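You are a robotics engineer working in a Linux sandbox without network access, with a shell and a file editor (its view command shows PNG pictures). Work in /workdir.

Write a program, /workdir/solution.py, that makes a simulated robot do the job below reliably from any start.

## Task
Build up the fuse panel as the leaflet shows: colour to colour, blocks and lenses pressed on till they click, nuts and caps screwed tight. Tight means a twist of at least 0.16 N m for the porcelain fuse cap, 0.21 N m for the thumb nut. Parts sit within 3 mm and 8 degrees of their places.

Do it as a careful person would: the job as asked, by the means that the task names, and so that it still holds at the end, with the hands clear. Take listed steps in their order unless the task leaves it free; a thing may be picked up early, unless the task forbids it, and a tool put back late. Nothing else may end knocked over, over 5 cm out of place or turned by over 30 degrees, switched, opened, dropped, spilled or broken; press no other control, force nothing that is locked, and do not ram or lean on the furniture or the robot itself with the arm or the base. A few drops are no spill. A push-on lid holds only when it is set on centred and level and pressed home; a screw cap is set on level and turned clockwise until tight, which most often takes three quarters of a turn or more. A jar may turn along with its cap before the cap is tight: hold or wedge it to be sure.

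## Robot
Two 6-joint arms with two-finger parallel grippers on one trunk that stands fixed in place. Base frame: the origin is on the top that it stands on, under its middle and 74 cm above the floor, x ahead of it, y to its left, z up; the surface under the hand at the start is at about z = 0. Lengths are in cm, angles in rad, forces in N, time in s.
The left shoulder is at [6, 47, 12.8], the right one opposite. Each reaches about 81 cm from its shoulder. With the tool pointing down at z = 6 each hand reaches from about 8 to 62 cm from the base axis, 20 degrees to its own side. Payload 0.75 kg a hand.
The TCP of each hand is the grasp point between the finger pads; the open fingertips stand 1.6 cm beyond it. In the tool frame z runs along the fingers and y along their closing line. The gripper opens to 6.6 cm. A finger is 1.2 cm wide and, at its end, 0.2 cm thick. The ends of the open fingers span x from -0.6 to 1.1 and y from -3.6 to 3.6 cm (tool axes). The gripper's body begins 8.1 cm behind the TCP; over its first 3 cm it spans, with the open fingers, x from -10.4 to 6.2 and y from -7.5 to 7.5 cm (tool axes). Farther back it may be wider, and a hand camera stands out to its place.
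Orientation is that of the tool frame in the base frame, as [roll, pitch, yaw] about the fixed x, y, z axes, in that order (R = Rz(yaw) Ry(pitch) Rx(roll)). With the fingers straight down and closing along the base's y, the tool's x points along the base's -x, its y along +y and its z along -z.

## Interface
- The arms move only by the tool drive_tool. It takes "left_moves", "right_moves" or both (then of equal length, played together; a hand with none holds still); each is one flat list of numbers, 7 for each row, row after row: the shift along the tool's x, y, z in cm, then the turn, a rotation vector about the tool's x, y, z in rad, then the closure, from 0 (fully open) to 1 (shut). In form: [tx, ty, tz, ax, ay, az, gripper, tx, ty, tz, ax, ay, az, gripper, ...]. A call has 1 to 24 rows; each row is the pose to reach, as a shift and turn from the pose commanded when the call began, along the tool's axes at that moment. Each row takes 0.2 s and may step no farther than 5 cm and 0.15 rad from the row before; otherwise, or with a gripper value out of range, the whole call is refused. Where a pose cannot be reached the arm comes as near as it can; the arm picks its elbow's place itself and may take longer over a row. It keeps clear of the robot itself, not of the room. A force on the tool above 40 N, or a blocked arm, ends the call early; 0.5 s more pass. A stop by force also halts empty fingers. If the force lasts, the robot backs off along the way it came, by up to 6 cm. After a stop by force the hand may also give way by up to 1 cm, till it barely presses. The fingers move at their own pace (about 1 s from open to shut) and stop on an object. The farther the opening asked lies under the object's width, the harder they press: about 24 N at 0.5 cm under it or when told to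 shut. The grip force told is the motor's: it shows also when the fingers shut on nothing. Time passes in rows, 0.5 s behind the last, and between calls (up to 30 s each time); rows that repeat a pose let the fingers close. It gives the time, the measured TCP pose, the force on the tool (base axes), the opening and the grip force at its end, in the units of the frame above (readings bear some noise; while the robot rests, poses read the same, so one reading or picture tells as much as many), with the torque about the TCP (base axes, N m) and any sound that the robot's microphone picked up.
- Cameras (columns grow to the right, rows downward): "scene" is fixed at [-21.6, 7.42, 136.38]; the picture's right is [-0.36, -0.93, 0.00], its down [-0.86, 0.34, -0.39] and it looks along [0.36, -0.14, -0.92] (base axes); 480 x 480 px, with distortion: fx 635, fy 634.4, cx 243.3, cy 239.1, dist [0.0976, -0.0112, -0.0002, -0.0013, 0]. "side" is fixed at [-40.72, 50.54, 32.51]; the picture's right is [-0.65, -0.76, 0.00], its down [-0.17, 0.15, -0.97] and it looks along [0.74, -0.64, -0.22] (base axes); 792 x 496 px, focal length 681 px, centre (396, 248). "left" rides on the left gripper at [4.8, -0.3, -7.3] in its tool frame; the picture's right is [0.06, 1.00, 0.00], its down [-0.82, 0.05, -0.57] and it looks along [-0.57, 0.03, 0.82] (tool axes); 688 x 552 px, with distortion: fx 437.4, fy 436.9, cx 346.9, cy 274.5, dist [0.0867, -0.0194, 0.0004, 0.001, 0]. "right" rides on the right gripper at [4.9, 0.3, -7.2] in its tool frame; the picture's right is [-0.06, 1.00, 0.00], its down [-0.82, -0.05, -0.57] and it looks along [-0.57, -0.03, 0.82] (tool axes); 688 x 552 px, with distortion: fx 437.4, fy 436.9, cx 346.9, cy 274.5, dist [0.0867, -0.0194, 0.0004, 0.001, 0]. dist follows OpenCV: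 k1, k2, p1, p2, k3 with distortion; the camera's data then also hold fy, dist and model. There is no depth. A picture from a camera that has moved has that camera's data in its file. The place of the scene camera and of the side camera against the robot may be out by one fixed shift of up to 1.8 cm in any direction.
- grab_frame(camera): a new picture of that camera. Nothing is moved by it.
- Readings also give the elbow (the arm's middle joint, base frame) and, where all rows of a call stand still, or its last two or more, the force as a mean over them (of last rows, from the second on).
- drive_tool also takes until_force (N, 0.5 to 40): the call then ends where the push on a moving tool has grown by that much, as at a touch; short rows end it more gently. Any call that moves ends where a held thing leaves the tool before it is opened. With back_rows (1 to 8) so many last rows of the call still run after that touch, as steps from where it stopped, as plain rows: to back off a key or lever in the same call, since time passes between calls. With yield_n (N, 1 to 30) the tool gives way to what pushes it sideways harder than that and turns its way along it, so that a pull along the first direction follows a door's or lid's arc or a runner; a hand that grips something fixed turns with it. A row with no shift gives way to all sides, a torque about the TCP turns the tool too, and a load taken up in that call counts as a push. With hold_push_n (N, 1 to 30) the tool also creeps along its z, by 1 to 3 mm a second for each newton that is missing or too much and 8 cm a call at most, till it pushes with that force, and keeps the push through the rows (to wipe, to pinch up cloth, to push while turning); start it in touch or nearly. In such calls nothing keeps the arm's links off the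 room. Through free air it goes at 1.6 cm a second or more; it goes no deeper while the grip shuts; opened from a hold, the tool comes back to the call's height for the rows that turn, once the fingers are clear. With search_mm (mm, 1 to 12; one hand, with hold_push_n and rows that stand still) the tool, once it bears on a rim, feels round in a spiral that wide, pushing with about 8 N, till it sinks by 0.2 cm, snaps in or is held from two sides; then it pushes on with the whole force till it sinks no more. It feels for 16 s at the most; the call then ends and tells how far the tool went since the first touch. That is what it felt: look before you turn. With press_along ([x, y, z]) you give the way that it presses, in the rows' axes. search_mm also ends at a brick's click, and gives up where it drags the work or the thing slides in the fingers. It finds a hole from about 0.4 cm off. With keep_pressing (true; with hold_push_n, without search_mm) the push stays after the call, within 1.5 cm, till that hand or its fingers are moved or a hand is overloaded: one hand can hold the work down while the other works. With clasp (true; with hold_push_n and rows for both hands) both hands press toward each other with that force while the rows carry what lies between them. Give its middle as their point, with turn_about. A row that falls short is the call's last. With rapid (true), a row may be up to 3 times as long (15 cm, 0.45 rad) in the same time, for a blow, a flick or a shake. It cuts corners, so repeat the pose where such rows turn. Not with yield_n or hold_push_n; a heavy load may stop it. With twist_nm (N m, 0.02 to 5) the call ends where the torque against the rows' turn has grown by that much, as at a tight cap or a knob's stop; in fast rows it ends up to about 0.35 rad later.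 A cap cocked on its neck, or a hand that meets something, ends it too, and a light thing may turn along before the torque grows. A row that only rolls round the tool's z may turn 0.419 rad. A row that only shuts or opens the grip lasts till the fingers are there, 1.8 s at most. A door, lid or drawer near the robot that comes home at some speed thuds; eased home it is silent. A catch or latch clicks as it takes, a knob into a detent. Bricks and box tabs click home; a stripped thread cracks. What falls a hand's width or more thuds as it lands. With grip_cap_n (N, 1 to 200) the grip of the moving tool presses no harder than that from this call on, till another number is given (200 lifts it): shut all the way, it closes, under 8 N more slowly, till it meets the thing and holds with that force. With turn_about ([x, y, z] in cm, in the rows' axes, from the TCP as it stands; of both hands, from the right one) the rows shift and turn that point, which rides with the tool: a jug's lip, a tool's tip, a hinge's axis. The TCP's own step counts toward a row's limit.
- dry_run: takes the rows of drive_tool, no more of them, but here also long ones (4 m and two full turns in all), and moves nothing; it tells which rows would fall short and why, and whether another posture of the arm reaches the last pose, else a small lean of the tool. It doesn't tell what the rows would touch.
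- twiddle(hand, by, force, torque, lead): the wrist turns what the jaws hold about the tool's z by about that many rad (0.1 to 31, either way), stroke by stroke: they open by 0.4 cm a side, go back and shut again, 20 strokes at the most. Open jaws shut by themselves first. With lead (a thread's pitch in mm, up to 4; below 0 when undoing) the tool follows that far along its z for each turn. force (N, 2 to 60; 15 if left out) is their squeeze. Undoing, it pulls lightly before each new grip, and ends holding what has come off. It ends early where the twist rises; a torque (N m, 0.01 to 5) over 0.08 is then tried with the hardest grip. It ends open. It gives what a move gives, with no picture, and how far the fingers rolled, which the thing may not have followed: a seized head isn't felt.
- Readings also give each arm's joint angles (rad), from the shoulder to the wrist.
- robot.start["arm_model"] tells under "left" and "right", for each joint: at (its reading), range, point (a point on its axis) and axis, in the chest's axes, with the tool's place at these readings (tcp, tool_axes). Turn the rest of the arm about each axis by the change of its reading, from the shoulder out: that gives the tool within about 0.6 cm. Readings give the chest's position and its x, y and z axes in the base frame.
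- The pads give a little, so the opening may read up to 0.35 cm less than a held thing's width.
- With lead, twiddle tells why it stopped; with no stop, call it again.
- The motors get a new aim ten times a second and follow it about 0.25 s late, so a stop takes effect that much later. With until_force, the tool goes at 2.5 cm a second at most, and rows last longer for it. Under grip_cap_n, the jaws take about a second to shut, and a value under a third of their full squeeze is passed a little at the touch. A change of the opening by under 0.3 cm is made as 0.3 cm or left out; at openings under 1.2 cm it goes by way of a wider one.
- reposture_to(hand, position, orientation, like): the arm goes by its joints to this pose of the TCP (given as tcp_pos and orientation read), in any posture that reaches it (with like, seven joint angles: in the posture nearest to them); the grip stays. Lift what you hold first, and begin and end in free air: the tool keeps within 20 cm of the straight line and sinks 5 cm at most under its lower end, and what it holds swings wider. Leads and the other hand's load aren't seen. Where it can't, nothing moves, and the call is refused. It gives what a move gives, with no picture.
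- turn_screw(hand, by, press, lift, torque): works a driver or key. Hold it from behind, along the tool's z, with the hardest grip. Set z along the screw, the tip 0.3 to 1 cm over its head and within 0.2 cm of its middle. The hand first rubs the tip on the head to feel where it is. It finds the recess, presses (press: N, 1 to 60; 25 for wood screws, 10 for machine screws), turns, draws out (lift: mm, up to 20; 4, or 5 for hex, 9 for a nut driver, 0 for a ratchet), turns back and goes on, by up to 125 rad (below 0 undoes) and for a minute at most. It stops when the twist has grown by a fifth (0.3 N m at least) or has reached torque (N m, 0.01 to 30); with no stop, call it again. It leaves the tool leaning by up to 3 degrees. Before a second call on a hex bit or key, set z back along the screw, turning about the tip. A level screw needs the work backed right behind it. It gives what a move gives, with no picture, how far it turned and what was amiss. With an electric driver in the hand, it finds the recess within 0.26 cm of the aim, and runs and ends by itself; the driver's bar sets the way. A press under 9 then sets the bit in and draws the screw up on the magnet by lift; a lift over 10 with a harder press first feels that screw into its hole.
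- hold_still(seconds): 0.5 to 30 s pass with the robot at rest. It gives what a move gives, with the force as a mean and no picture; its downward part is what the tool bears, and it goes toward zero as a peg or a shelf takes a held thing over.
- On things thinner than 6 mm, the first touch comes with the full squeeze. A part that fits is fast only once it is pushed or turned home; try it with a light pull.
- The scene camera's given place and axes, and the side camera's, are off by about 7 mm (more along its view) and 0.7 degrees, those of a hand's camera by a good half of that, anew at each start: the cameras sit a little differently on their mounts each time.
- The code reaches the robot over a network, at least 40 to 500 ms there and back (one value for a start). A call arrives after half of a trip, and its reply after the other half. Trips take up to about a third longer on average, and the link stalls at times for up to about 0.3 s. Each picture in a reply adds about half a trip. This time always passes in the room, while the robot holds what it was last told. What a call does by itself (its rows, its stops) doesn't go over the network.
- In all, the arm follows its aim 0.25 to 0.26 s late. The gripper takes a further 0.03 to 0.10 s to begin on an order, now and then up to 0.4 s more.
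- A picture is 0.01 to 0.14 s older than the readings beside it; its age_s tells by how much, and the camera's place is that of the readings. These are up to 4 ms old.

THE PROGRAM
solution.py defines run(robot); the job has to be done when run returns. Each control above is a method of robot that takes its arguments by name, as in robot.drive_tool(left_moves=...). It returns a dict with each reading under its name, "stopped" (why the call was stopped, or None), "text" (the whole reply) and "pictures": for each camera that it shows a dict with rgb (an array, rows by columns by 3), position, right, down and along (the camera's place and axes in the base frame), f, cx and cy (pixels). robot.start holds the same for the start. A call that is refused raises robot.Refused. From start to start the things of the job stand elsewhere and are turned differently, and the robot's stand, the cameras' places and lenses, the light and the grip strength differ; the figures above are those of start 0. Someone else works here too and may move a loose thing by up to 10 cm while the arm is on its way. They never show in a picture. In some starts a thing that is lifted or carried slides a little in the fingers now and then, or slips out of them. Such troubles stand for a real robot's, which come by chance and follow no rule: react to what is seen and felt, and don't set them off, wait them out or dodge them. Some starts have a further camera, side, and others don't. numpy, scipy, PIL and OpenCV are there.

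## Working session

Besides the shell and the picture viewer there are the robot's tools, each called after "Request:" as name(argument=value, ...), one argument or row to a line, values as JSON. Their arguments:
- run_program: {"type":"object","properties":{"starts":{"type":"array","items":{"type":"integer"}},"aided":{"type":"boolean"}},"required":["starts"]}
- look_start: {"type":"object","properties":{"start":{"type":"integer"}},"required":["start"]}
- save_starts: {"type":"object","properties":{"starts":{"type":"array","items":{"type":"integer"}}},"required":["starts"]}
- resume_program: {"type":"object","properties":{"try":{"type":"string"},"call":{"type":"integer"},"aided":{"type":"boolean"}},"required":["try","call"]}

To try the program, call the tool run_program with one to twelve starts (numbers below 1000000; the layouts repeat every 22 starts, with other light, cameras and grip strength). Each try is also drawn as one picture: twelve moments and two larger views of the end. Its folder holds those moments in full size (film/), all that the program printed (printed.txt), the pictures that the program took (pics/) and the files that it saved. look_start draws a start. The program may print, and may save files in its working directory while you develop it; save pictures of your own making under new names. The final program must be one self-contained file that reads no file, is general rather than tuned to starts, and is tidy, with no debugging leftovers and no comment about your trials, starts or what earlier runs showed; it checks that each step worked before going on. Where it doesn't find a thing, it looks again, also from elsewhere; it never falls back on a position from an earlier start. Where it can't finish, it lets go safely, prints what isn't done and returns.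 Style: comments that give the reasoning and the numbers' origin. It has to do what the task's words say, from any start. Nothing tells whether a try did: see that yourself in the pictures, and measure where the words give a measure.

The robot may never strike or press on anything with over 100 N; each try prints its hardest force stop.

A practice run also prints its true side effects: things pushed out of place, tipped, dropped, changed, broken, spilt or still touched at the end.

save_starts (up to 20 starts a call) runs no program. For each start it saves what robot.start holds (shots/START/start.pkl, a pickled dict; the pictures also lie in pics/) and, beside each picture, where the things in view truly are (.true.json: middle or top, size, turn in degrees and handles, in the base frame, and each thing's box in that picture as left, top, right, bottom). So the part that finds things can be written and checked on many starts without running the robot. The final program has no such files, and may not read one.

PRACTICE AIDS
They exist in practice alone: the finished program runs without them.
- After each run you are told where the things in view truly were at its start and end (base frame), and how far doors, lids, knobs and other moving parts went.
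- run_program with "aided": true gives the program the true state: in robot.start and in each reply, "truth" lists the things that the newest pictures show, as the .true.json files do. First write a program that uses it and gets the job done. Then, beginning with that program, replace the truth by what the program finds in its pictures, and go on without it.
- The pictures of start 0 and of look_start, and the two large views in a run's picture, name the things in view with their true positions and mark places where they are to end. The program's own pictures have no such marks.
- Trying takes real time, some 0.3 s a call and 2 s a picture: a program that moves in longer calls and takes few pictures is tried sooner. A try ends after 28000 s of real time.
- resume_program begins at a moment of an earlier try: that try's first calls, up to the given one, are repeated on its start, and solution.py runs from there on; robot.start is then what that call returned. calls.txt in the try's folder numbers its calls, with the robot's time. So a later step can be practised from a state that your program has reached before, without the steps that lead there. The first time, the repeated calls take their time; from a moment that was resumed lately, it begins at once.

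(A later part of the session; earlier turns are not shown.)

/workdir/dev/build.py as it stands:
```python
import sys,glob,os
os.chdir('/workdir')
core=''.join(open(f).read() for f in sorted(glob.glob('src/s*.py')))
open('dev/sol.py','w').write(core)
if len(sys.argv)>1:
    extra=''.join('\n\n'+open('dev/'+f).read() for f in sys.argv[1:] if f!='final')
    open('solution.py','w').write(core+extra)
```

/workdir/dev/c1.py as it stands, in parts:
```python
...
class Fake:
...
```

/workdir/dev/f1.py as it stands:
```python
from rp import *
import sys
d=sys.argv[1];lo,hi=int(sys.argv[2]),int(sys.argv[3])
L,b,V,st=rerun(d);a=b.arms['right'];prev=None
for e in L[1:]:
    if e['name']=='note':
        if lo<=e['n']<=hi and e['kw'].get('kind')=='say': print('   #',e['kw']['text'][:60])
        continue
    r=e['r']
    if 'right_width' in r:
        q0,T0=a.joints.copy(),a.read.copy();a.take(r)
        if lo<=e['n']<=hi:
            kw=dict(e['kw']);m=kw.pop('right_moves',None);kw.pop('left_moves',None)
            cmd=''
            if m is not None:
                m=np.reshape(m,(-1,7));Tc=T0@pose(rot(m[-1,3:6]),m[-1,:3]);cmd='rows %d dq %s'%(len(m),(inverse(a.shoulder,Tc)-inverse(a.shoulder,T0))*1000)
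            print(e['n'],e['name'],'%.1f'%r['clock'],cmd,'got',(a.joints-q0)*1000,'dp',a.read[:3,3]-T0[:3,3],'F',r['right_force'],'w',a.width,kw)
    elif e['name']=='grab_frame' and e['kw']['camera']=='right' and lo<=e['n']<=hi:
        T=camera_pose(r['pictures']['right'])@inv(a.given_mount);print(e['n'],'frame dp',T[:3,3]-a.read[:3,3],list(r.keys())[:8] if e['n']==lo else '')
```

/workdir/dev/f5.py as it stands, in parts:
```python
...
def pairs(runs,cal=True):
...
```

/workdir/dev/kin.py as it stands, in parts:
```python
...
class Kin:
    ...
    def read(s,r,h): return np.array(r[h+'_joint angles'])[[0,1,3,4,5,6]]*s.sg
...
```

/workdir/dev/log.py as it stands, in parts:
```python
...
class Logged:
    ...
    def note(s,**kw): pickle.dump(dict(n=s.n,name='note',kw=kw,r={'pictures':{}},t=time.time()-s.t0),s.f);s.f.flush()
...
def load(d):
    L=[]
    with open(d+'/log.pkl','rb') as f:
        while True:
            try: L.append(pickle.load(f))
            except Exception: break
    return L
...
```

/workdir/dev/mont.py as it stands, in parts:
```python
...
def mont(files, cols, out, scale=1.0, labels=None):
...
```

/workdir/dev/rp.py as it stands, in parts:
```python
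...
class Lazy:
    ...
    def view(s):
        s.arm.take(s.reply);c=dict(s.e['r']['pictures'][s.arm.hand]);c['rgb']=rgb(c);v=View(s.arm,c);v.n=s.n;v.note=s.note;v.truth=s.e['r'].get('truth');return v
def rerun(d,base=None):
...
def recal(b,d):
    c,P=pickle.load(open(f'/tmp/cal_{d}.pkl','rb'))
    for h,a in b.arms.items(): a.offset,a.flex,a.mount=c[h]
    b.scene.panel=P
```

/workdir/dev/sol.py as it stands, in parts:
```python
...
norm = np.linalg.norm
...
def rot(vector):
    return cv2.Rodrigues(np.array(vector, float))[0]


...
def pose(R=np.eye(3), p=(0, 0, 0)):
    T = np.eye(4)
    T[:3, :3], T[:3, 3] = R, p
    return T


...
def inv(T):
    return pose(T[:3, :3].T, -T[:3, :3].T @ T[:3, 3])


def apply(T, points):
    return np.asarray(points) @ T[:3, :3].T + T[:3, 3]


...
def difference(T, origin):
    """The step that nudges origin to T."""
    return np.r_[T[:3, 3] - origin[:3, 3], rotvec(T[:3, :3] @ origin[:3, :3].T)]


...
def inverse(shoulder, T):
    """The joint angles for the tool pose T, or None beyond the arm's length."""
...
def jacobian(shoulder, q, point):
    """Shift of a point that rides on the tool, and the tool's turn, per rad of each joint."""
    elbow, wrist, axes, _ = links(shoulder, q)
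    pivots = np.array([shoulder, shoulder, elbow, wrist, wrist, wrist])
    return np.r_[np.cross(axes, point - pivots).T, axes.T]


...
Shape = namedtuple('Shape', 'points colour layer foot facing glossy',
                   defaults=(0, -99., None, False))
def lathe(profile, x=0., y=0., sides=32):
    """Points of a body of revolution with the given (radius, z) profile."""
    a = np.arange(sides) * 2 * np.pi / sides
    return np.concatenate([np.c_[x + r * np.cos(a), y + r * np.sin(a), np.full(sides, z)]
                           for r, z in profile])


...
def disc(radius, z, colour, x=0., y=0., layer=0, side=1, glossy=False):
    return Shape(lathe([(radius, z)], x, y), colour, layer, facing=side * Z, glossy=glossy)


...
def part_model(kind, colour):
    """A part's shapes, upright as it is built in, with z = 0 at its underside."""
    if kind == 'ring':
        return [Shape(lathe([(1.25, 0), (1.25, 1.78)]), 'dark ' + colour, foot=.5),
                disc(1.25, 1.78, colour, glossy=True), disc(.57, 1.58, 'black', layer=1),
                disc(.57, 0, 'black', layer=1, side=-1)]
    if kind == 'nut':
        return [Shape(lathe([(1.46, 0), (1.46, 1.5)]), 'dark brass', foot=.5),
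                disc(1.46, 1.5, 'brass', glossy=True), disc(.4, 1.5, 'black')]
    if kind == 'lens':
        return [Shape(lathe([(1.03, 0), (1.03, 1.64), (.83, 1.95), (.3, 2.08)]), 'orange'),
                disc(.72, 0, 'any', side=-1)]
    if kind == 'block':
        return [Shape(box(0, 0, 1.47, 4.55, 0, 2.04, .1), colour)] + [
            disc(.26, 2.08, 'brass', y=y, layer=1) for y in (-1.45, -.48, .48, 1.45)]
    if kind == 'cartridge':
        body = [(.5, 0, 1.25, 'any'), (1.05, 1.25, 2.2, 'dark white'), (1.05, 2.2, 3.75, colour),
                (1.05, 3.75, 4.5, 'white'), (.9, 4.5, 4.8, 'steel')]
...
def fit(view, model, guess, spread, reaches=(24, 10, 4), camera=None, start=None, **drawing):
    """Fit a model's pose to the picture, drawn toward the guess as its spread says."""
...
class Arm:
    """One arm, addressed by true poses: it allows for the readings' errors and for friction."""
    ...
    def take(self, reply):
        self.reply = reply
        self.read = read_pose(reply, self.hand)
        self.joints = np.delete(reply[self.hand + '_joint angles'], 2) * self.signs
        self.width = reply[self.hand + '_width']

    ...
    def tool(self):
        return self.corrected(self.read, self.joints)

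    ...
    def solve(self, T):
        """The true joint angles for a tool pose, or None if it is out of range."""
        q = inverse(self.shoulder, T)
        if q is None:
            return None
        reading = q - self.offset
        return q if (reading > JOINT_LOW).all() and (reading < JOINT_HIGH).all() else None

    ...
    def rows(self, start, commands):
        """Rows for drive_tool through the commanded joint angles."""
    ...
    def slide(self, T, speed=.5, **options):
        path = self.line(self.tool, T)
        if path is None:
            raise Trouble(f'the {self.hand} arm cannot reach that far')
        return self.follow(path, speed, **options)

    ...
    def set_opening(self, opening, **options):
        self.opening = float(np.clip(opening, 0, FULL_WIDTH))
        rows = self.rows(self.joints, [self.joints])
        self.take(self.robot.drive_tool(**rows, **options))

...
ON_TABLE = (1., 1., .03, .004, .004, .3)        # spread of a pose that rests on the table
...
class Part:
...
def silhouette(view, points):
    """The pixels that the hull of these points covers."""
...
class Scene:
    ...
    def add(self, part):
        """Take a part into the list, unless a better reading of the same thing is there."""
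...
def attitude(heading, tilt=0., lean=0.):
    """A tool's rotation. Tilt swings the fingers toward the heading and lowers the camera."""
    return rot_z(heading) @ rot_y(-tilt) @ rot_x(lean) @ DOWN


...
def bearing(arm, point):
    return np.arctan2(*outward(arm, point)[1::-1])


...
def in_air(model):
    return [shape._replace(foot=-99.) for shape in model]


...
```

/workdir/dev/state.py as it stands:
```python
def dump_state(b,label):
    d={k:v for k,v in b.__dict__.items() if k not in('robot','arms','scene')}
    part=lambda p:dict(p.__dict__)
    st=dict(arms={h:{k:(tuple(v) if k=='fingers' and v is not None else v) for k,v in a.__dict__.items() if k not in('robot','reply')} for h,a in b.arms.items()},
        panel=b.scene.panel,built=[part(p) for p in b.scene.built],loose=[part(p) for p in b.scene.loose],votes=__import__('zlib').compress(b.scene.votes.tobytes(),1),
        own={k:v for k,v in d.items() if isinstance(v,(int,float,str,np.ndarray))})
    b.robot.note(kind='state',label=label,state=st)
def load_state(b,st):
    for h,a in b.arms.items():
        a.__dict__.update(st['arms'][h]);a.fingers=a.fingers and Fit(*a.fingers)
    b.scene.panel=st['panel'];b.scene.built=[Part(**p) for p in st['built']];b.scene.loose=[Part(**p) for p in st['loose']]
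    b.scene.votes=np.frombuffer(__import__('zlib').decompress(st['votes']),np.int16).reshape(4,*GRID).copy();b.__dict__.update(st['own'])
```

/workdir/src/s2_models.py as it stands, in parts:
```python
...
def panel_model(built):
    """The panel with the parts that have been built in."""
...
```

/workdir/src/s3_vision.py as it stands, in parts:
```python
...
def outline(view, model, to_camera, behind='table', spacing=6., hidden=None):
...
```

```bash
cd /workdir/dev; cat > g2.py <<'E'
from rp import *
import sys
def incs(d,h='right'):
    L=load('../runs/'+d);a=Arm(Fake(L),h);out=[];free=False
    for e in L[1:]:
        r=e['r']
        if 'right_width' not in r: continue
        T0,w0,q0=a.read,np.r_[a.reply[h+'_force'],a.reply[h+'_torque']],a.joints;a.take(r);kw=e['kw']
        if e['name']!='drive_tool' or 'hold_push_n' in kw or r['stopped'] or h+'_moves' not in kw: continue
        m=np.reshape(kw[h+'_moves'],(-1,7))[-1]
        if norm(m[:3])>1.5 or norm(m[3:6])>.1: continue
        C=T0@pose(rot(m[3:6]),m[:3]);J=jacobian(a.shoulder,a.joints,a.read[:3,3]);J[:3]/=100
        out.append((inverse(a.shoulder,C)-inverse(a.shoulder,a.read),np.r_[r[h+'_force'],r[h+'_torque']]-w0,J,e['n']))
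    return out
if __name__=='__main__':
  for d in sys.argv[1:]:
    o=[x for x in incs(d) if abs(x[1][:3]).max()<9];print(d,len(o));W=np.array([x[1] for x in o])
    print('  std',W.std(0))
    for name,M in (('pinv Jv',lambda J:np.linalg.pinv(J[:3].T)),('full',lambda J:np.linalg.inv(J.T)[:3]),('big3',lambda J:np.c_[np.linalg.inv(J[:3,:3].T),np.zeros((3,3))]),
       *[('damp %g'%l,lambda J,l=l:np.linalg.solve(J@J.T+l*np.diag([0,0,0,1,1,1]),J)[:3]) for l in (.1,1,10)]):
        A=np.concatenate([M(J)*dl for dl,w,J,n in o]);y=W[:,:3].ravel();k=np.linalg.lstsq(A,y,rcond=None)[0];print('  ',name,k,'res',(A@k-y).reshape(-1,3).std(0))
    for name,M in (('pinv Jw',lambda J:np.linalg.pinv(J[3:].T)),('full',lambda J:np.linalg.inv(J.T)[3:]),('wrist',lambda J:np.c_[np.zeros((3,3)),np.linalg.inv(J[3:,3:].T)])):
        A=np.concatenate([M(J)*dl for dl,w,J,n in o]);y=W[:,3:].ravel();k=np.linalg.lstsq(A,y,rcond=None)[0];print('  T',name,k,'res',(A@k-y).reshape(-1,3).std(0))
E
python3 g2.py 006_start0 006_start3 006_start12
```

```text
006_start0 152
  std [1.69 2.74 2.66 0.09 0.1  0.1 ]
   pinv Jv [ -44.02 -109.18 -176.61  -60.1  -120.32 3351.78] res [1.17 1.81 2.  ]
   full [-28.92 -68.4  -65.01  39.89  23.05  -2.61] res [1.47 2.11 2.28]
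   big3 [-28.8  -74.41 -75.59   0.     0.     0.  ] res [1.48 2.15 2.23]
   damp 0.1 [-30.42 -81.57 -75.38  42.41  -0.02   0.51] res [1.54 2.17 2.1 ]
   damp 1 [ -37.22 -104.89 -125.12  -49.62 -118.12  -14.83] res [1.27 1.89 2.  ]
   damp 10 [ -41.55 -109.12 -168.22  -64.31 -123.74  -88.97] res [1.17 1.82 1.99]
  T pinv Jw [ -2.57   8.04   7.85  -1.91 -17.68 -15.61] res [0.08 0.09 0.06]
  T full [ 0.7   3.96 -1.06  1.37 -6.   -5.72] res [0.08 0.09 0.07]
  T wrist [ 0.    0.   -0.   -0.48 -8.56 -7.98] res [0.08 0.09 0.06]
006_start3 109
  std [1.51 2.47 2.1  0.1  0.06 0.07]
   pinv Jv [  -56.26   -83.31  -162.56   -61.6    -97.98 -9583.97] res [1.12 1.78 1.81]
   full [-37.24 -56.25 -45.52 218.44  33.71   0.55] res [1.27 2.05 1.87]
   big3 [-36.73 -56.22 -51.11   0.     0.     0.  ] res [1.27 2.07 1.94]
   damp 0.1 [ -42.61  -65.6   -53.97 -135.6    11.03   -5.96] res [1.25 2.08 1.76]
   damp 1 [ -51.42  -82.31 -104.78  -69.54  -81.14  -18.03] res [1.16 1.86 1.78]
   damp 10 [ -52.02  -82.64 -151.75  -66.76  -99.18 -111.5 ] res [1.13 1.79 1.8 ]
  T pinv Jw [  2.42   7.07   5.     0.5   -6.55 -12.22] res [0.1  0.06 0.06]
  T full [-2.02  3.83 -0.68  1.45 -1.81 -4.06] res [0.1  0.07 0.06]
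  T wrist [ 0.    0.   -0.    0.25 -2.95 -6.34] res [0.1  0.07 0.06]
006_start12 143
  std [1.81 1.86 2.43 0.07 0.07 0.08]
   pinv Jv [ -33.38  -70.28  -61.29   -0.85   -9.61 3641.63] res [1.57 1.56 2.09]
   full [-26.85 -64.13 -38.79  34.27  17.17   1.48] res [1.53 1.5  2.07]
   big3 [-23.68 -46.29 -33.     0.     0.     0.  ] res [1.55 1.55 2.21]
   damp 0.1 [-29.84 -71.63 -42.6   17.69  14.18   3.95] res [1.52 1.52 2.03]
   damp 1 [-34.35 -77.84 -52.66   3.25   0.67   9.43] res [1.53 1.54 2.04]
   damp 10 [-34.65 -71.84 -60.18   4.46  -9.02  66.45] res [1.57 1.55 2.09]
  T pinv Jw [  1.45   3.43   1.55   0.42  -5.08 -10.61] res [0.07 0.07 0.07]
  T full [-1.98  1.58 -0.74  2.66 -1.24 -3.43] res [0.07 0.07 0.07]
  T wrist [ 0.    0.    0.    0.54 -2.07 -5.41] res [0.07 0.07 0.07]
```

```bash
cd /workdir/dev; cat > g3.py <<'E'
from f5 import *
S=pairs(['006_start0','006_start3','006_start6','006_start12'])
for d,h,v0,v1,part,Tb,Tc in S:
    m=(inv(Tc)@Tb)[:3,3]
    if abs(m[2])>.15: print(d,h,v0.n,v1.n,m)
E
python3 g3.py | tee /tmp/o; head -4 /tmp/o | while read d c k a b r; do python3 f1.py $d $((a-1)) $b | cut -c1-200; echo; done
```

```text
006_start0 orange lens 478 483 [-0.11  0.01 -0.17]
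006_start0 orange lens 503 510 [ 0.02  0.23 -0.25]
006_start3 green ring 171 176 [-0.2   0.02 -0.35]
006_start6 green ring 182 189 [ 0.   -0.02  0.2 ]
006_start6 red ring 204 209 [-0.22  0.06 -0.34]
006_start6 grey cover 366 371 [-0.03 -0.04 -0.16]
006_start6 white cap 638 643 [-0.09 -0.07 -0.36]
006_start12 white cap 631 638 [ 0.22 -0.1   0.29]
477 drive_tool 877.8 rows 12 dq [  112.19  -247.05   536.84    35.37  -245.36 -1059.81] got [  105.  -274.   530.    32.  -249. -1056.] dp [-8.43 -8.48 -3.7 ] F [0.7, 0.9, 1.9] w 3.88 {}
478 frame dp [ 0.06  0.06 -0.03] 
479 drive_tool 879.7 rows 3 dq [  0.5   71.59  20.8    2.15 -83.42  -7.54] got [  3.  71.   9.  -2. -72.   0.] dp [ 0.06  0.56 -2.63] F [0.5, 0.2, 2.6] w 3.88 {}
480 drive_tool 881.0 rows 3 dq [-11.02  25.81  25.7    3.11 -50.43  -5.48] got [ -2.  26.  30.   7. -59. -12.] dp [-0.13 -0.23 -1.59] F [-0.6, 1.1, 1.5] w 3.88 {}
481 drive_tool 882.3 rows 1 dq [0. 0. 0. 0. 0. 0.] got [ 0.  6.  0.  0.  2. -2.] dp [-0.05 -0.1  -0.16] F [-0.9, 0.0, 3.4] w 1.99 {}
482 drive_tool 883.8 rows 4 dq [ -0.58 -92.41 -63.63  -4.61 126.96  13.24] got [ -3. -74. -51.   0. 118.   2.] dp [0.18 0.16 3.65] F [0.1, 0.2, -2.8] w 1.99 {}
483 frame dp [0.05 0.09 0.03] 

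502 drive_tool 913.9 rows 7 dq [-124.07   91.59  343.7    -2.08 -409.83  186.93] got [-129.   99.  311.    0. -396.  187.] dp [  2.22  -6.21 -14.37] F [0.3, 0.9, 2.3] w 3.88 {}
503 frame dp [-0.16 -0.01 -0.12] 
504 drive_tool 915.8 rows 3 dq [ -2.85   0.87  84.1  -16.09 -95.42 -18.26] got [   0.   -3.  106.  -15. -103.  -10.] dp [-1.   -0.41 -2.94] F [4.6, 1.0, 0.4] w 3.88 {}
505 drive_tool 916.9 rows 2 dq [ -2.65  18.12 -25.75   0.36 -23.82  14.  ] got [ -1.  14. -16.  -2. -21.   7.] dp [ 0.76  0.03 -0.24] F [-6.4, -0.3, 1.8] w 3.88 {}
506 drive_tool 917.8 rows 1 dq [ -2.85   5.61  18.09   4.01  -2.06 -13.96] got [ -2.   3.   6.   7.  -9. -14.] dp [-0.03 -0.01 -0.38] F [-0.1, 0.6, 1.7] w 3.88 {}
507 drive_tool 918.7 rows 1 dq [ 0.03  2.09  0.4  -4.46  8.86 14.03] got [-2.  2.  3. -2.  5.  3.] dp [-0.24 -0.15 -0.21] F [-0.2, 1.0, 0.7] w 3.88 {}
508 drive_tool 920.0 rows 1 dq [0. 0. 0. 0. 0. 0.] got [ 0.  5.  0. -3. 11.  2.] dp [-0.22 -0.09 -0.23] F [-4.2, 0.1, 0.2] w 1.85 {}
509 drive_tool 921.5 rows 4 dq [ 11.19 -64.18 -62.53  -0.87  80.48  10.23] got [  0. -36. -63.  -2.  82.   9.] dp [0.52 0.03 3.65] F [0.2, -0.5, -3.2] w 1.85 {}
510 frame dp [-0.12 -0.01  0.04] 

170 drive_tool 367.6 rows 18 dq [1300.88 1170.21 -951.76    0.33 -208.16  290.61] got [1304. 1175. -936.  -21. -204.  290.] dp [-19.97  49.95 -20.3 ] F [-1.3, -9.8, -1.1] w 4.3 {}
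171 frame dp [ 0.09  0.09 -0.01] 
172 drive_tool 369.1 rows 3 dq [-22.07   6.67  71.4   15.25 -80.97 -21.97] got [-16.   5.  58.  14. -80. -16.] dp [ 0.6   0.1  -1.96] F [-0.2, 2.1, 2.2] w 4.3 {}
173 drive_tool 370.3 rows 3 dq [ 10.96  14.56  13.81   1.28 -31.03  14.06] got [  4.  16.  14.   2. -30.   4.] dp [-0.2   0.13 -1.27] F [-0.4, 1.7, 2.8] w 4.3 {}
174 drive_tool 371.7 rows 1 dq [0. 0. 0. 0. 0. 0.] got [ 0.  2. 10.  0. -3.  5.] dp [-0.03 -0.2  -0.35] F [0.7, 2.7, 5.3] w 2.38 {}
175 drive_tool 373.1 rows 4 dq [  1.7  -44.9  -92.2    0.13  99.95 -15.33] got [  2. -20. -82.   0.  96. -10.] dp [-0.05  0.26  3.41] F [0.9, 1.9, -3.2] w 2.38 {}
176 frame dp [0.08 0.09 0.08] 

181 drive_tool 346.9 rows 17 dq [ 1179.48  1233.42 -1065.6    -13.35  -154.89   176.98] got [ 1176.  1229. -1045.   -27.  -153.   171.] dp [-12.43  49.72 -20.14] F [-2.2, -10.0, -0.2] w 4.27 {}
182 frame dp [ 0.13 -0.09  0.02] 
183 drive_tool 349.1 rows 3 dq [-15.95 -20.3  100.2    9.61 -93.03 -17.66] got [ -7.   2.  69.   9. -81. -12.] dp [ 0.24 -0.1  -2.19] F [0.4, 6.6, 0.6] w 4.27 {}
184 drive_tool 350.6 rows 3 dq [ 10.89  20.9   32.04   1.35 -43.31  14.02] got [  0.   7.  41.   2. -45.   9.] dp [-0.07 -0.1  -1.47] F [-0.2, -2.4, 2.4] w 4.27 {}
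185 drive_tool 351.6 rows 1 dq [  2.89 -16.07 -23.12  -4.18   4.93   0.36] got [  2.   0. -11.  -4.  -3.   3.] dp [-0.02  0.31  0.27] F [0.3, 2.6, -1.6] w 4.27 {}
186 drive_tool 352.6 rows 1 dq [ -0.    -0.     0.01   4.22   7.96 -13.93] got [ 0. -2.  2.  2.  7. -9.] dp [-0.06 -0.12  0.01] F [-1.1, -0.6, -2.0] w 4.27 {}
187 drive_tool 354.1 rows 1 dq [0. 0. 0. 0. 0. 0.] got [ 2.  0. -7.  0.  7.  0.] dp [-0.02  0.01  0.2 ] F [-0.5, -4.8, -0.4] w 2.35 {}
188 drive_tool 355.5 rows 3 dq [ -0.17 -27.4  -63.37   0.22  85.63  13.87] got [  0. -23. -42.   0.  68.   0.] dp [-0.08 -0.15  2.53] F [-0.3, 0.0, -2.7] w 2.35 {}
189 frame dp [ 0.15 -0.12  0.02] 
```

```bash
cd /workdir/dev; cat > g4.py <<'E'
from rp import *
HOME={'block':1.5,'ring':3.1,'cartridge':3.5,'cover':4.0,'nut':4.3,'lens':4.5,'cap':3.05}
import sys
ims=[]
for d,want in (('006_start12',('nut','lens','cap')),('006_start6',('nut','lens','cap'))):
    L,b,V,st=rerun(d);recal(b,d);seen=set()
    for z in V:
        if z.note.get('kind')=='hover' and z.note['held']['kind'] in want and z.note['held']['kind'] not in seen:
            seen.add(z.note['held']['kind']);v=z.view();ims.append(np.clip(v.rgb*v.gain,0,255).astype(np.uint8)[:,:,::-1].copy())
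mont(ims,3,'../v/m1.png',.75)
E
python3 g4.py
```

```text
(no output)
```

View /workdir/v/m1.png

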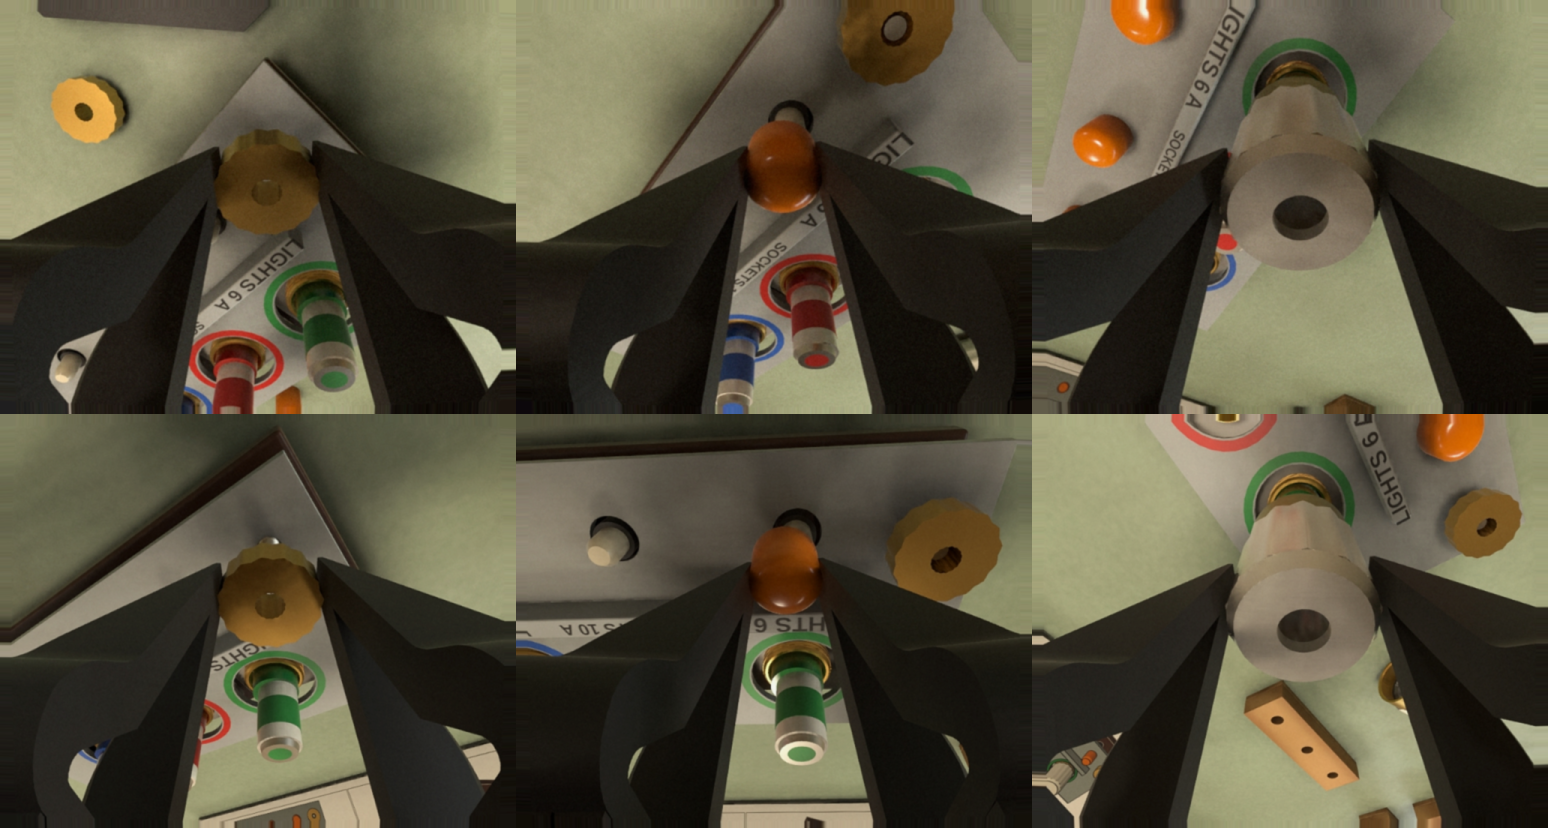

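```bash
cd /workdir; python3 - <<'E'
p='src/s2_models.py';s=open(p).read()
s=s.replace("""        return [Shape(lathe([(1.46, 0), (1.46, 1.5)]), 'dark brass', foot=.5),
                disc(1.46, 1.5, 'brass', glossy=True), disc(.4, 1.5, 'black')]
""","""        return [Shape(lathe([(.85, 0), (.85, .5)]), 'brass', foot=.3),
                Shape(lathe([(1.44, .5), (1.44, 1.5)]), 'dark brass', foot=.3),
                disc(1.44, 1.5, 'brass', glossy=True), disc(.42, 1.5, 'dark brass'),
                disc(1.44, .5, 'brass', side=-1, glossy=True), disc(.45, 0, 'black', side=-1)]
""")
open(p,'w').write(s)
E
cd dev; python3 build.py; cat > g5.py <<'E'
from f5 import *
import sol
S=[s for s in pairs(['006_start0','006_start3','006_start6','006_start12']) if s[1].kind=='nut']
def model(r,z0,hole,hc,wall):
    return [Shape(lathe([(.85, 0), (.85, z0)]), 'brass', foot=.3),Shape(lathe([(r, z0), (r, 1.5)]), wall, foot=.3),disc(r, 1.5, 'brass', glossy=True), disc(hole, 1.5, hc)]
def ev(p,show=False):
    m=model(*p);E=[]
    for d,h,v0,v1,part,Tb,Tc in S:
        f=fit(v0,m,part.pose,ON_TABLE,(24,10,4),spacing=4);g=fit(v0,m,f.pose,(1,1,1,.004,.004,.3),(6,4),spacing=4)
        exp=inv(Tc)@f.pose;exp[1,3]=0;k=fit(v1,in_air(m),exp,(.25,.03,.25,.012,.08,.015),(20,10,4),v1.arm.mount,spacing=4)
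        E.append(np.r_[10*g.pose[2,3],f.quality,10*(k.pose-exp)[[0,2],3],57*difference(k.pose,exp)[4],k.quality])
    print(p,np.mean(E,0),np.std(E,0))
    if show: print(np.array(E))
for r in(1.42,1.44,1.46):
  for z0 in(.4,.5,.6): ev((r,z0,.42,'dark brass','dark brass'))
ev((1.44,.5,.42,'black','dark brass'),1);ev((1.44,.5,.42,'dark brass','dark brass'),1)
E
python3 g5.py
```

```text
(1.42, 0.4, 0.42, 'dark brass', 'dark brass') [ 2.94  0.49 -0.02 -0.38 -1.29  0.64] [0.9  0.1  1.32 0.85 0.19 0.08]
(1.42, 0.5, 0.42, 'dark brass', 'dark brass') [ 3.1   0.48  0.74 -1.09 -0.15  0.66] [0.89 0.1  1.14 0.67 0.22 0.09]
(1.42, 0.6, 0.42, 'dark brass', 'dark brass') [ 3.38  0.44  1.67 -2.04  0.74  0.64] [0.8  0.09 0.95 0.53 0.63 0.09]
(1.44, 0.4, 0.42, 'dark brass', 'dark brass') [ 1.39  0.63 -0.58  0.5  -1.    0.64] [0.89 0.08 1.29 0.72 0.22 0.08]
(1.44, 0.5, 0.42, 'dark brass', 'dark brass') [ 1.58  0.62  0.2  -0.31 -0.04  0.66] [0.85 0.09 1.13 0.61 0.22 0.09]
(1.44, 0.6, 0.42, 'dark brass', 'dark brass') [ 1.84  0.6   1.06 -1.17  0.95  0.65] [0.85 0.1  0.9  0.42 0.49 0.09]
(1.46, 0.4, 0.42, 'dark brass', 'dark brass') [-0.12  0.69 -1.07  1.19 -0.86  0.65] [0.82 0.04 1.3  0.66 0.24 0.09]
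(1.46, 0.5, 0.42, 'dark brass', 'dark brass') [ 0.09  0.7  -0.28  0.41  0.12  0.66] [0.78 0.05 1.1  0.47 0.15 0.09]
(1.46, 0.6, 0.42, 'dark brass', 'dark brass') [ 0.34  0.69  0.58 -0.48  1.09  0.65] [0.84 0.05 0.88 0.3  0.37 0.09]
(1.44, 0.5, 0.42, 'black', 'dark brass') [ 1.61  0.59  0.22 -0.32  0.    0.55] [0.84 0.09 1.12 0.58 0.26 0.09]
[[ 2.04  0.58  1.3  -0.9  -0.32  0.5 ]
 [ 0.2   0.73 -2.18  0.84 -0.1   0.66]
 [ 0.83  0.64 -0.33  0.22  0.54  0.5 ]
 [ 3.01  0.41  1.35 -0.74 -0.02  0.39]
 [ 2.05  0.56  0.45 -0.5  -0.06  0.52]
 [ 1.6   0.6   0.55 -0.64  0.19  0.62]
 [ 1.55  0.63  0.41 -0.53 -0.2   0.62]]
(1.44, 0.5, 0.42, 'dark brass', 'dark brass') [ 1.58  0.62  0.2  -0.31 -0.04  0.66] [0.85 0.09 1.13 0.61 0.22 0.09]
[[ 1.93  0.6   1.32 -0.95 -0.34  0.57]
 [ 0.19  0.75 -2.19  0.86 -0.07  0.75]
 [ 0.76  0.68 -0.43  0.33  0.35  0.65]
 [ 3.    0.43  1.39 -0.87 -0.2   0.5 ]
 [ 2.15  0.6   0.39 -0.38  0.03  0.67]
 [ 1.61  0.62  0.53 -0.61  0.13  0.75]
 [ 1.44  0.67  0.41 -0.51 -0.18  0.75]]
```

```bash
cd /workdir; sed -i 's/1\.44/1.46/g' src/s2_models.py; grep -n "1\.46" src/s2_models.py; cd dev; python3 build.py; cat > g6.py <<'E'
from rp import *
HOME={'block':1.5,'ring':3.1,'cartridge':3.5,'cover':4.0,'nut':4.3,'lens':4.5,'cap':3.05}
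import sys
for d in ('006_start12','006_start6','006_start3'):
    L,b,V,st=rerun(d);recal(b,d);P=b.scene.panel;built=[];E=[]
    for z in V:
        k=z.note.get('kind')
        if k=='after':
            p=Part(**z.note['part']);p.pose[2,3]=HOME[p.kind];built.append(p)
        if k in('hover','after') and any(p.kind=='cover' for p in built):
            v=z.view();hid=v.hidden
            if k=='hover':
                h=Part(**z.note['held']);hid=v.hidden|(cv2.dilate(silhouette(v,apply(v.tool,h.points)).astype(np.uint8),np.ones((15,15),np.uint8))>0)
            m=panel_model([p for p in built if p.kind not in('nut','cap')]);
            cov=[s if s.layer in(5,6) else s._replace(colour='any') for s in m]
            fix=[s._replace(colour='any') if s.layer in (6,) else s._replace(foot=99) if s.layer==5 else s for s in m]
            c=apply(inv(P),v.tool[:3,3])*[1,1,0]+[0,0,4.3];o=[]
            for mm in(cov,fix):
                f=fit(v,mm,P,(.3,.3,.3,.004,.004,.02),(16,8,4),hidden=hid,spacing=4);o+=[*(apply(inv(P)@f.pose,c)-c)*10,f.quality,f.count]
            print(d,z.n,k,np.array(o))
E
python3 g6.py
```

```text
81:                Shape(lathe([(1.46, .5), (1.46, 1.5)]), 'dark brass', foot=.3),
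82:                disc(1.46, 1.5, 'brass', glossy=True), disc(.42, 1.5, 'dark brass'),
83:                disc(1.46, .5, 'brass', side=-1, glossy=True), disc(.45, 0, 'black', side=-1)]
006_start12 384 after [ -0.41  -1.07  -0.36   0.87 285.     0.62   0.52   0.11   0.59 268.  ]
006_start12 395 hover [ -0.28  -0.4    1.11   0.86 177.    -0.22   1.07   1.01   0.52 242.  ]
006_start12 412 after [ -1.15   3.37  -0.05   0.84 196.    -2.86   3.5    2.23   0.52 100.  ]
006_start12 439 hover [ -0.46   0.56   1.5    0.87 172.    -1.18   2.05  -1.55   0.66 233.  ]
006_start12 465 hover [ -1.21   2.28   0.58   0.87 180.    -0.61   3.17   0.07   0.52 266.  ]
006_start12 480 after [ -1.01   2.04  -0.14   0.88 227.    -1.75   0.99   0.88   0.51 374.  ]
006_start12 491 hover [ -1.35   1.48   0.63   0.89 185.    -0.94   0.86   0.17   0.54 192.  ]
006_start12 506 after [ -1.61   1.83   0.21   0.89 255.    -1.75   0.45   0.68   0.54 247.  ]
006_start12 520 hover [ -1.46   0.71   0.59   0.88 265.    -0.36   0.17   0.15   0.54 215.  ]
006_start12 535 after [ -2.39   0.22   0.05   0.87 312.    -1.11   0.04  -0.41   0.53 358.  ]
006_start12 562 hover [ -1.47   2.72   0.75   0.84 221.    -0.82   2.69   1.3    0.72 105.  ]
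006_start12 580 after [ -1.81   1.54  -0.25   0.72 383.     0.19   1.67  -0.74   0.45 395.  ]
006_start12 640 hover [ -2.31   1.18   0.5    0.75 239.    -1.74   1.3    0.36   0.55 105.  ]
006_start6 381 after [  0.81   0.76  -0.47   0.87 280.     0.52   0.24   0.85   0.57 263.  ]
006_start6 392 hover [  0.63   0.72   1.32   0.87 257.    -0.92   5.11  -1.71   0.72 180.  ]
006_start6 412 hover [  1.24  -0.32   0.73   0.85 247.    -0.33   0.03  -0.05   0.6  116.  ]
006_start6 424 after [  0.44   0.67  -0.91   0.85 385.     0.76   0.9   -0.89   0.57 207.  ]
006_start6 433 hover [ -0.69  -1.69   0.51   0.75 259.    -0.63  -0.47   0.26   0.54 284.  ]
006_start6 444 after [  0.43  -1.41  -0.52   0.78 306.    -0.4   -0.74  -0.63   0.52 350.  ]
006_start6 453 hover [  0.41  -0.19   0.38   0.86 234.    -0.13   0.73   0.52   0.51 106.  ]
006_start6 464 after [  0.24   0.36  -0.16   0.86 230.     0.59  -0.29   0.7    0.55 237.  ]
006_start6 474 hover [  0.19   0.57  -0.17   0.8  232.    -0.17   0.8    0.11   0.33 201.  ]
006_start6 489 after [  0.19   1.07  -0.46   0.8  241.    -0.03  -0.12  -0.03   0.38 355.  ]
006_start6 532 hover [ -0.4   -0.02   0.14   0.77 226.    -0.04   0.65   1.08   0.49  57.  ]
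006_start6 547 after [  0.01  -0.03  -0.08   0.62 311.    -0.34   1.09  -0.32   0.23 431.  ]
006_start6 590 hover [ -0.9    0.18   0.19   0.84 231.    -1.17   0.18   0.11   0.69  80.  ]
006_start6 601 after [ -0.45  -0.4   -0.35   0.56 369.    -0.43  -0.04  -1.35   0.3  337.  ]
006_start6 645 hover [ -0.85   0.33   0.44   0.81 214.    -0.75   0.73   0.81   0.42 171.  ]
006_start3 403 after [ -0.98  -0.6    0.22   0.84 322.    -0.41   0.62   1.78   0.55 272.  ]
006_start3 415 hover [ -1.84  -0.97   1.69   0.84 203.     0.08   3.67  -1.7    0.55 243.  ]
006_start3 431 after [  0.    -0.    -0.     0.     0.     0.37  -2.86   0.02   0.07 167.  ]
006_start3 440 hover [ -0.93  -1.47   0.24   0.85 208.    -0.06  -0.65   0.16   0.57 110.  ]
006_start3 460 after [ -0.7   -0.49  -0.63   0.85  63.    -1.6   -0.61   1.92   0.2  399.  ]
006_start3 470 hover [ -0.34  -0.19   0.73   0.82 263.    -0.15   0.16   0.01   0.5  279.  ]
006_start3 485 after [  1.23   0.1    0.42   0.82 297.     0.03   0.2    0.09   0.48 330.  ]
006_start3 494 hover [  1.1    0.17   0.53   0.82 234.     0.04   0.3    0.01   0.24 318.  ]
006_start3 509 after [  0.52  -0.01   0.27   0.81 236.    -0.     0.6   -0.16   0.26 373.  ]
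006_start3 518 hover [  1.06  -0.37   0.5    0.79 228.    -1.21   1.38   0.21   0.48 241.  ]
006_start3 533 after [  0.63  -1.18  -0.05   0.8  245.    -1.46   1.47  -0.29   0.49 469.  ]
```

```bash
cd /workdir/dev; cat > g7.py <<'E'
from rp import *
HOME={'block':1.5,'ring':3.1,'cartridge':3.5,'cover':4.0,'nut':4.7,'lens':4.5,'cap':3.05}
ims=[]
for d,ns in (('006_start12',(384,506,580)),('006_start6',(381,))):
    L,b,V,st=rerun(d);recal(b,d);P=b.scene.panel;built=[]
    for z in V:
        k=z.note.get('kind')
        if k=='after':
            p=Part(**z.note['part']);p.pose[2,3]=HOME[p.kind];built.append(p)
        if z.n in ns:
            v=z.view();m=panel_model(built);f=fit(v,m,P,(.3,.3,.1,.004,.004,.02),(16,8,4),spacing=4);print(f.quality,f.count)
            im=np.clip(v.rgb*v.gain,0,255).astype(np.uint8)[:,:,::-1].copy();l=outline(v,m,inv(v.camera)@f.pose,spacing=4)
            for p in l.uv: cv2.circle(im,tuple(np.round(p*16).astype(int)),12,(255,0,255),-1,cv2.LINE_AA,4)
            ims.append(im)
mont(ims,2,'../v/m1.png',1.1)
E
python3 g7.py
```

```text
0.5517699094908366 534
0.613986265142718 499
0.6161410598913409 700
0.646331251171573 548
```

View /workdir/v/m1.png

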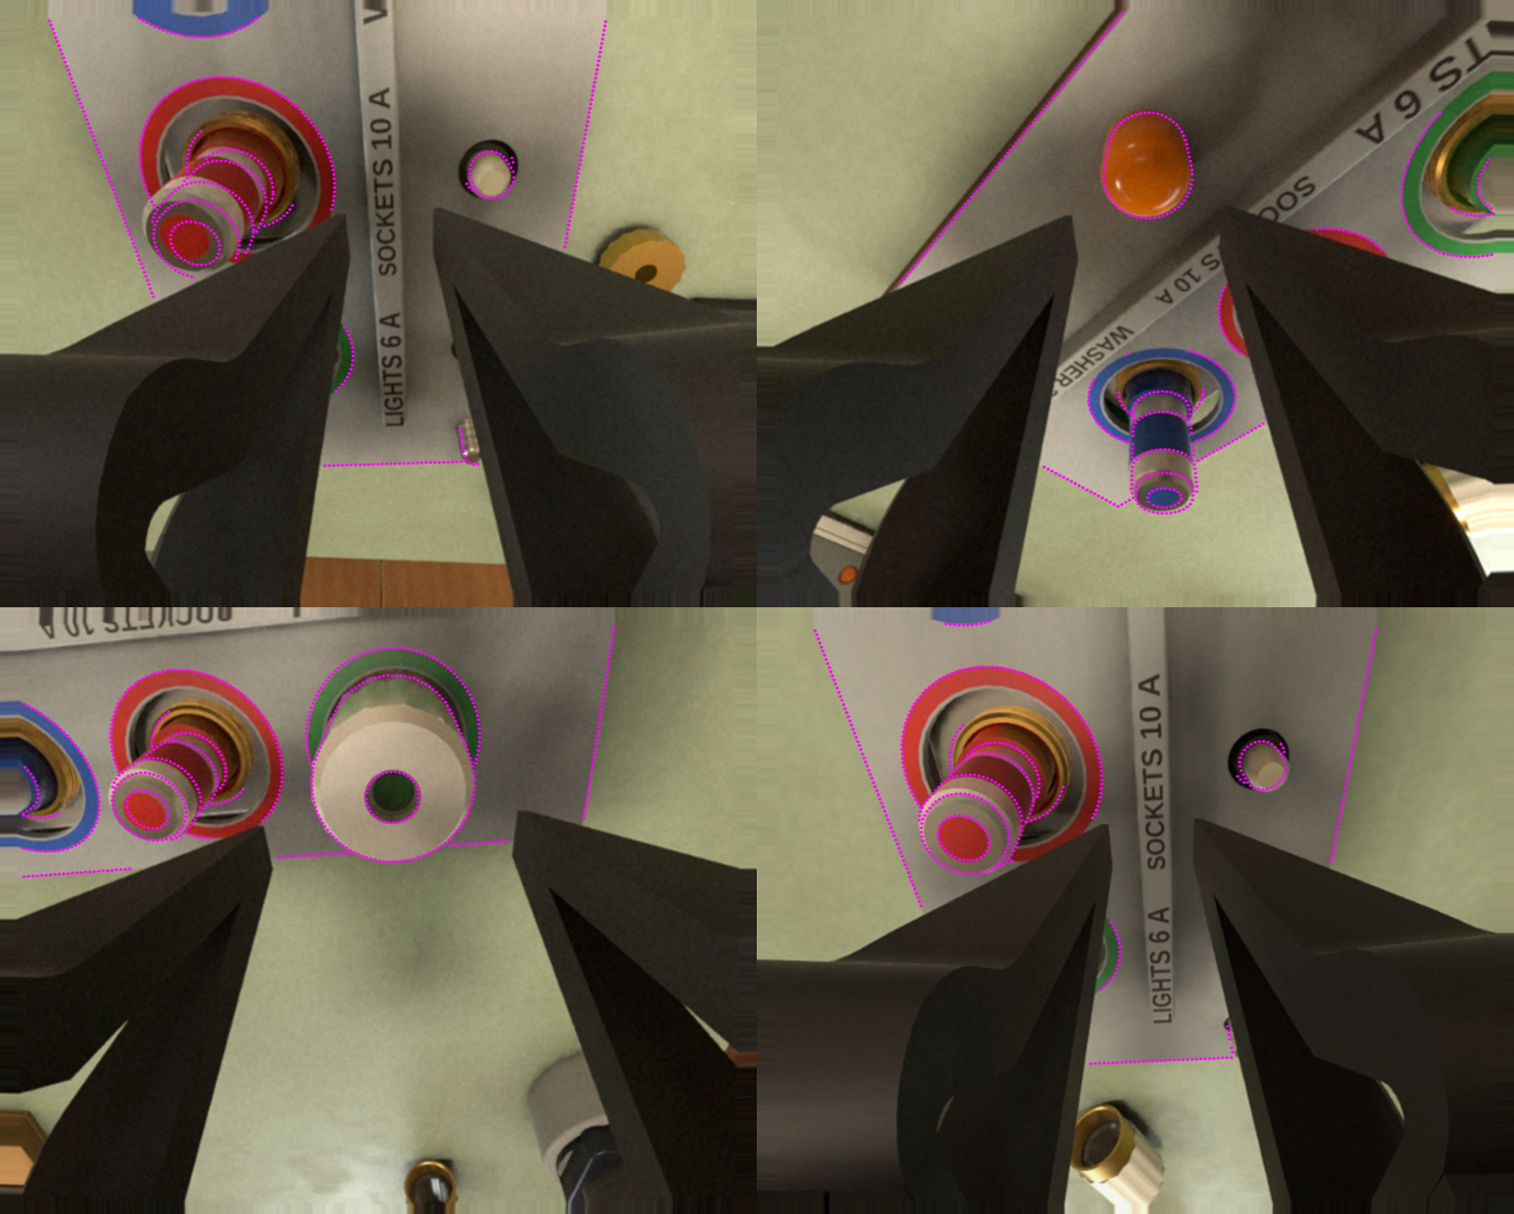

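```bash
cd /workdir/dev; cat > exp4.py <<'E'
def run(robot):
    robot=Logged(robot);a=Arm(robot,'right')
    for place in ((32,-30,22),(18,-12,20)):
        T=pose(attitude(bearing(a,np.array(place,float))),place)
        if place[0]<20:
            l=Arm(robot,'left');l.slide(pose(attitude(-.3),(30,42,26)),.8)
        a.slide(T,.8)
        q0=a.joints.copy();cur=np.zeros(6)
        def go(off,n=1,**kw):
            nonlocal cur
            off=np.ones(6)*off
            a.take(robot.drive_tool(**a.rows(q0+cur,list(np.linspace(q0+cur,q0+off,n+1)[1:])),**kw));cur=off
            robot.note(kind='step',off=off,q=a.joints-q0,qr=inverse(a.shoulder,a.read),F=a.reply['right_force'],M=a.reply['right_torque'])
        for k in list(range(0,25,3))+list(range(24,-25,-3))+list(range(-24,25,3)): go(k*1e-3)
        for n in (1,3,6,1,3,6):
            for s in (-1,1):
                go(s*.05*np.array([1,1,1,1,-1,1]),n);go(cur,3);a.set_opening(3 if s>0 else 5);go(cur)
        go(0.,2)
E
python3 build.py log.py exp4.py
```

```text
(no output)
```

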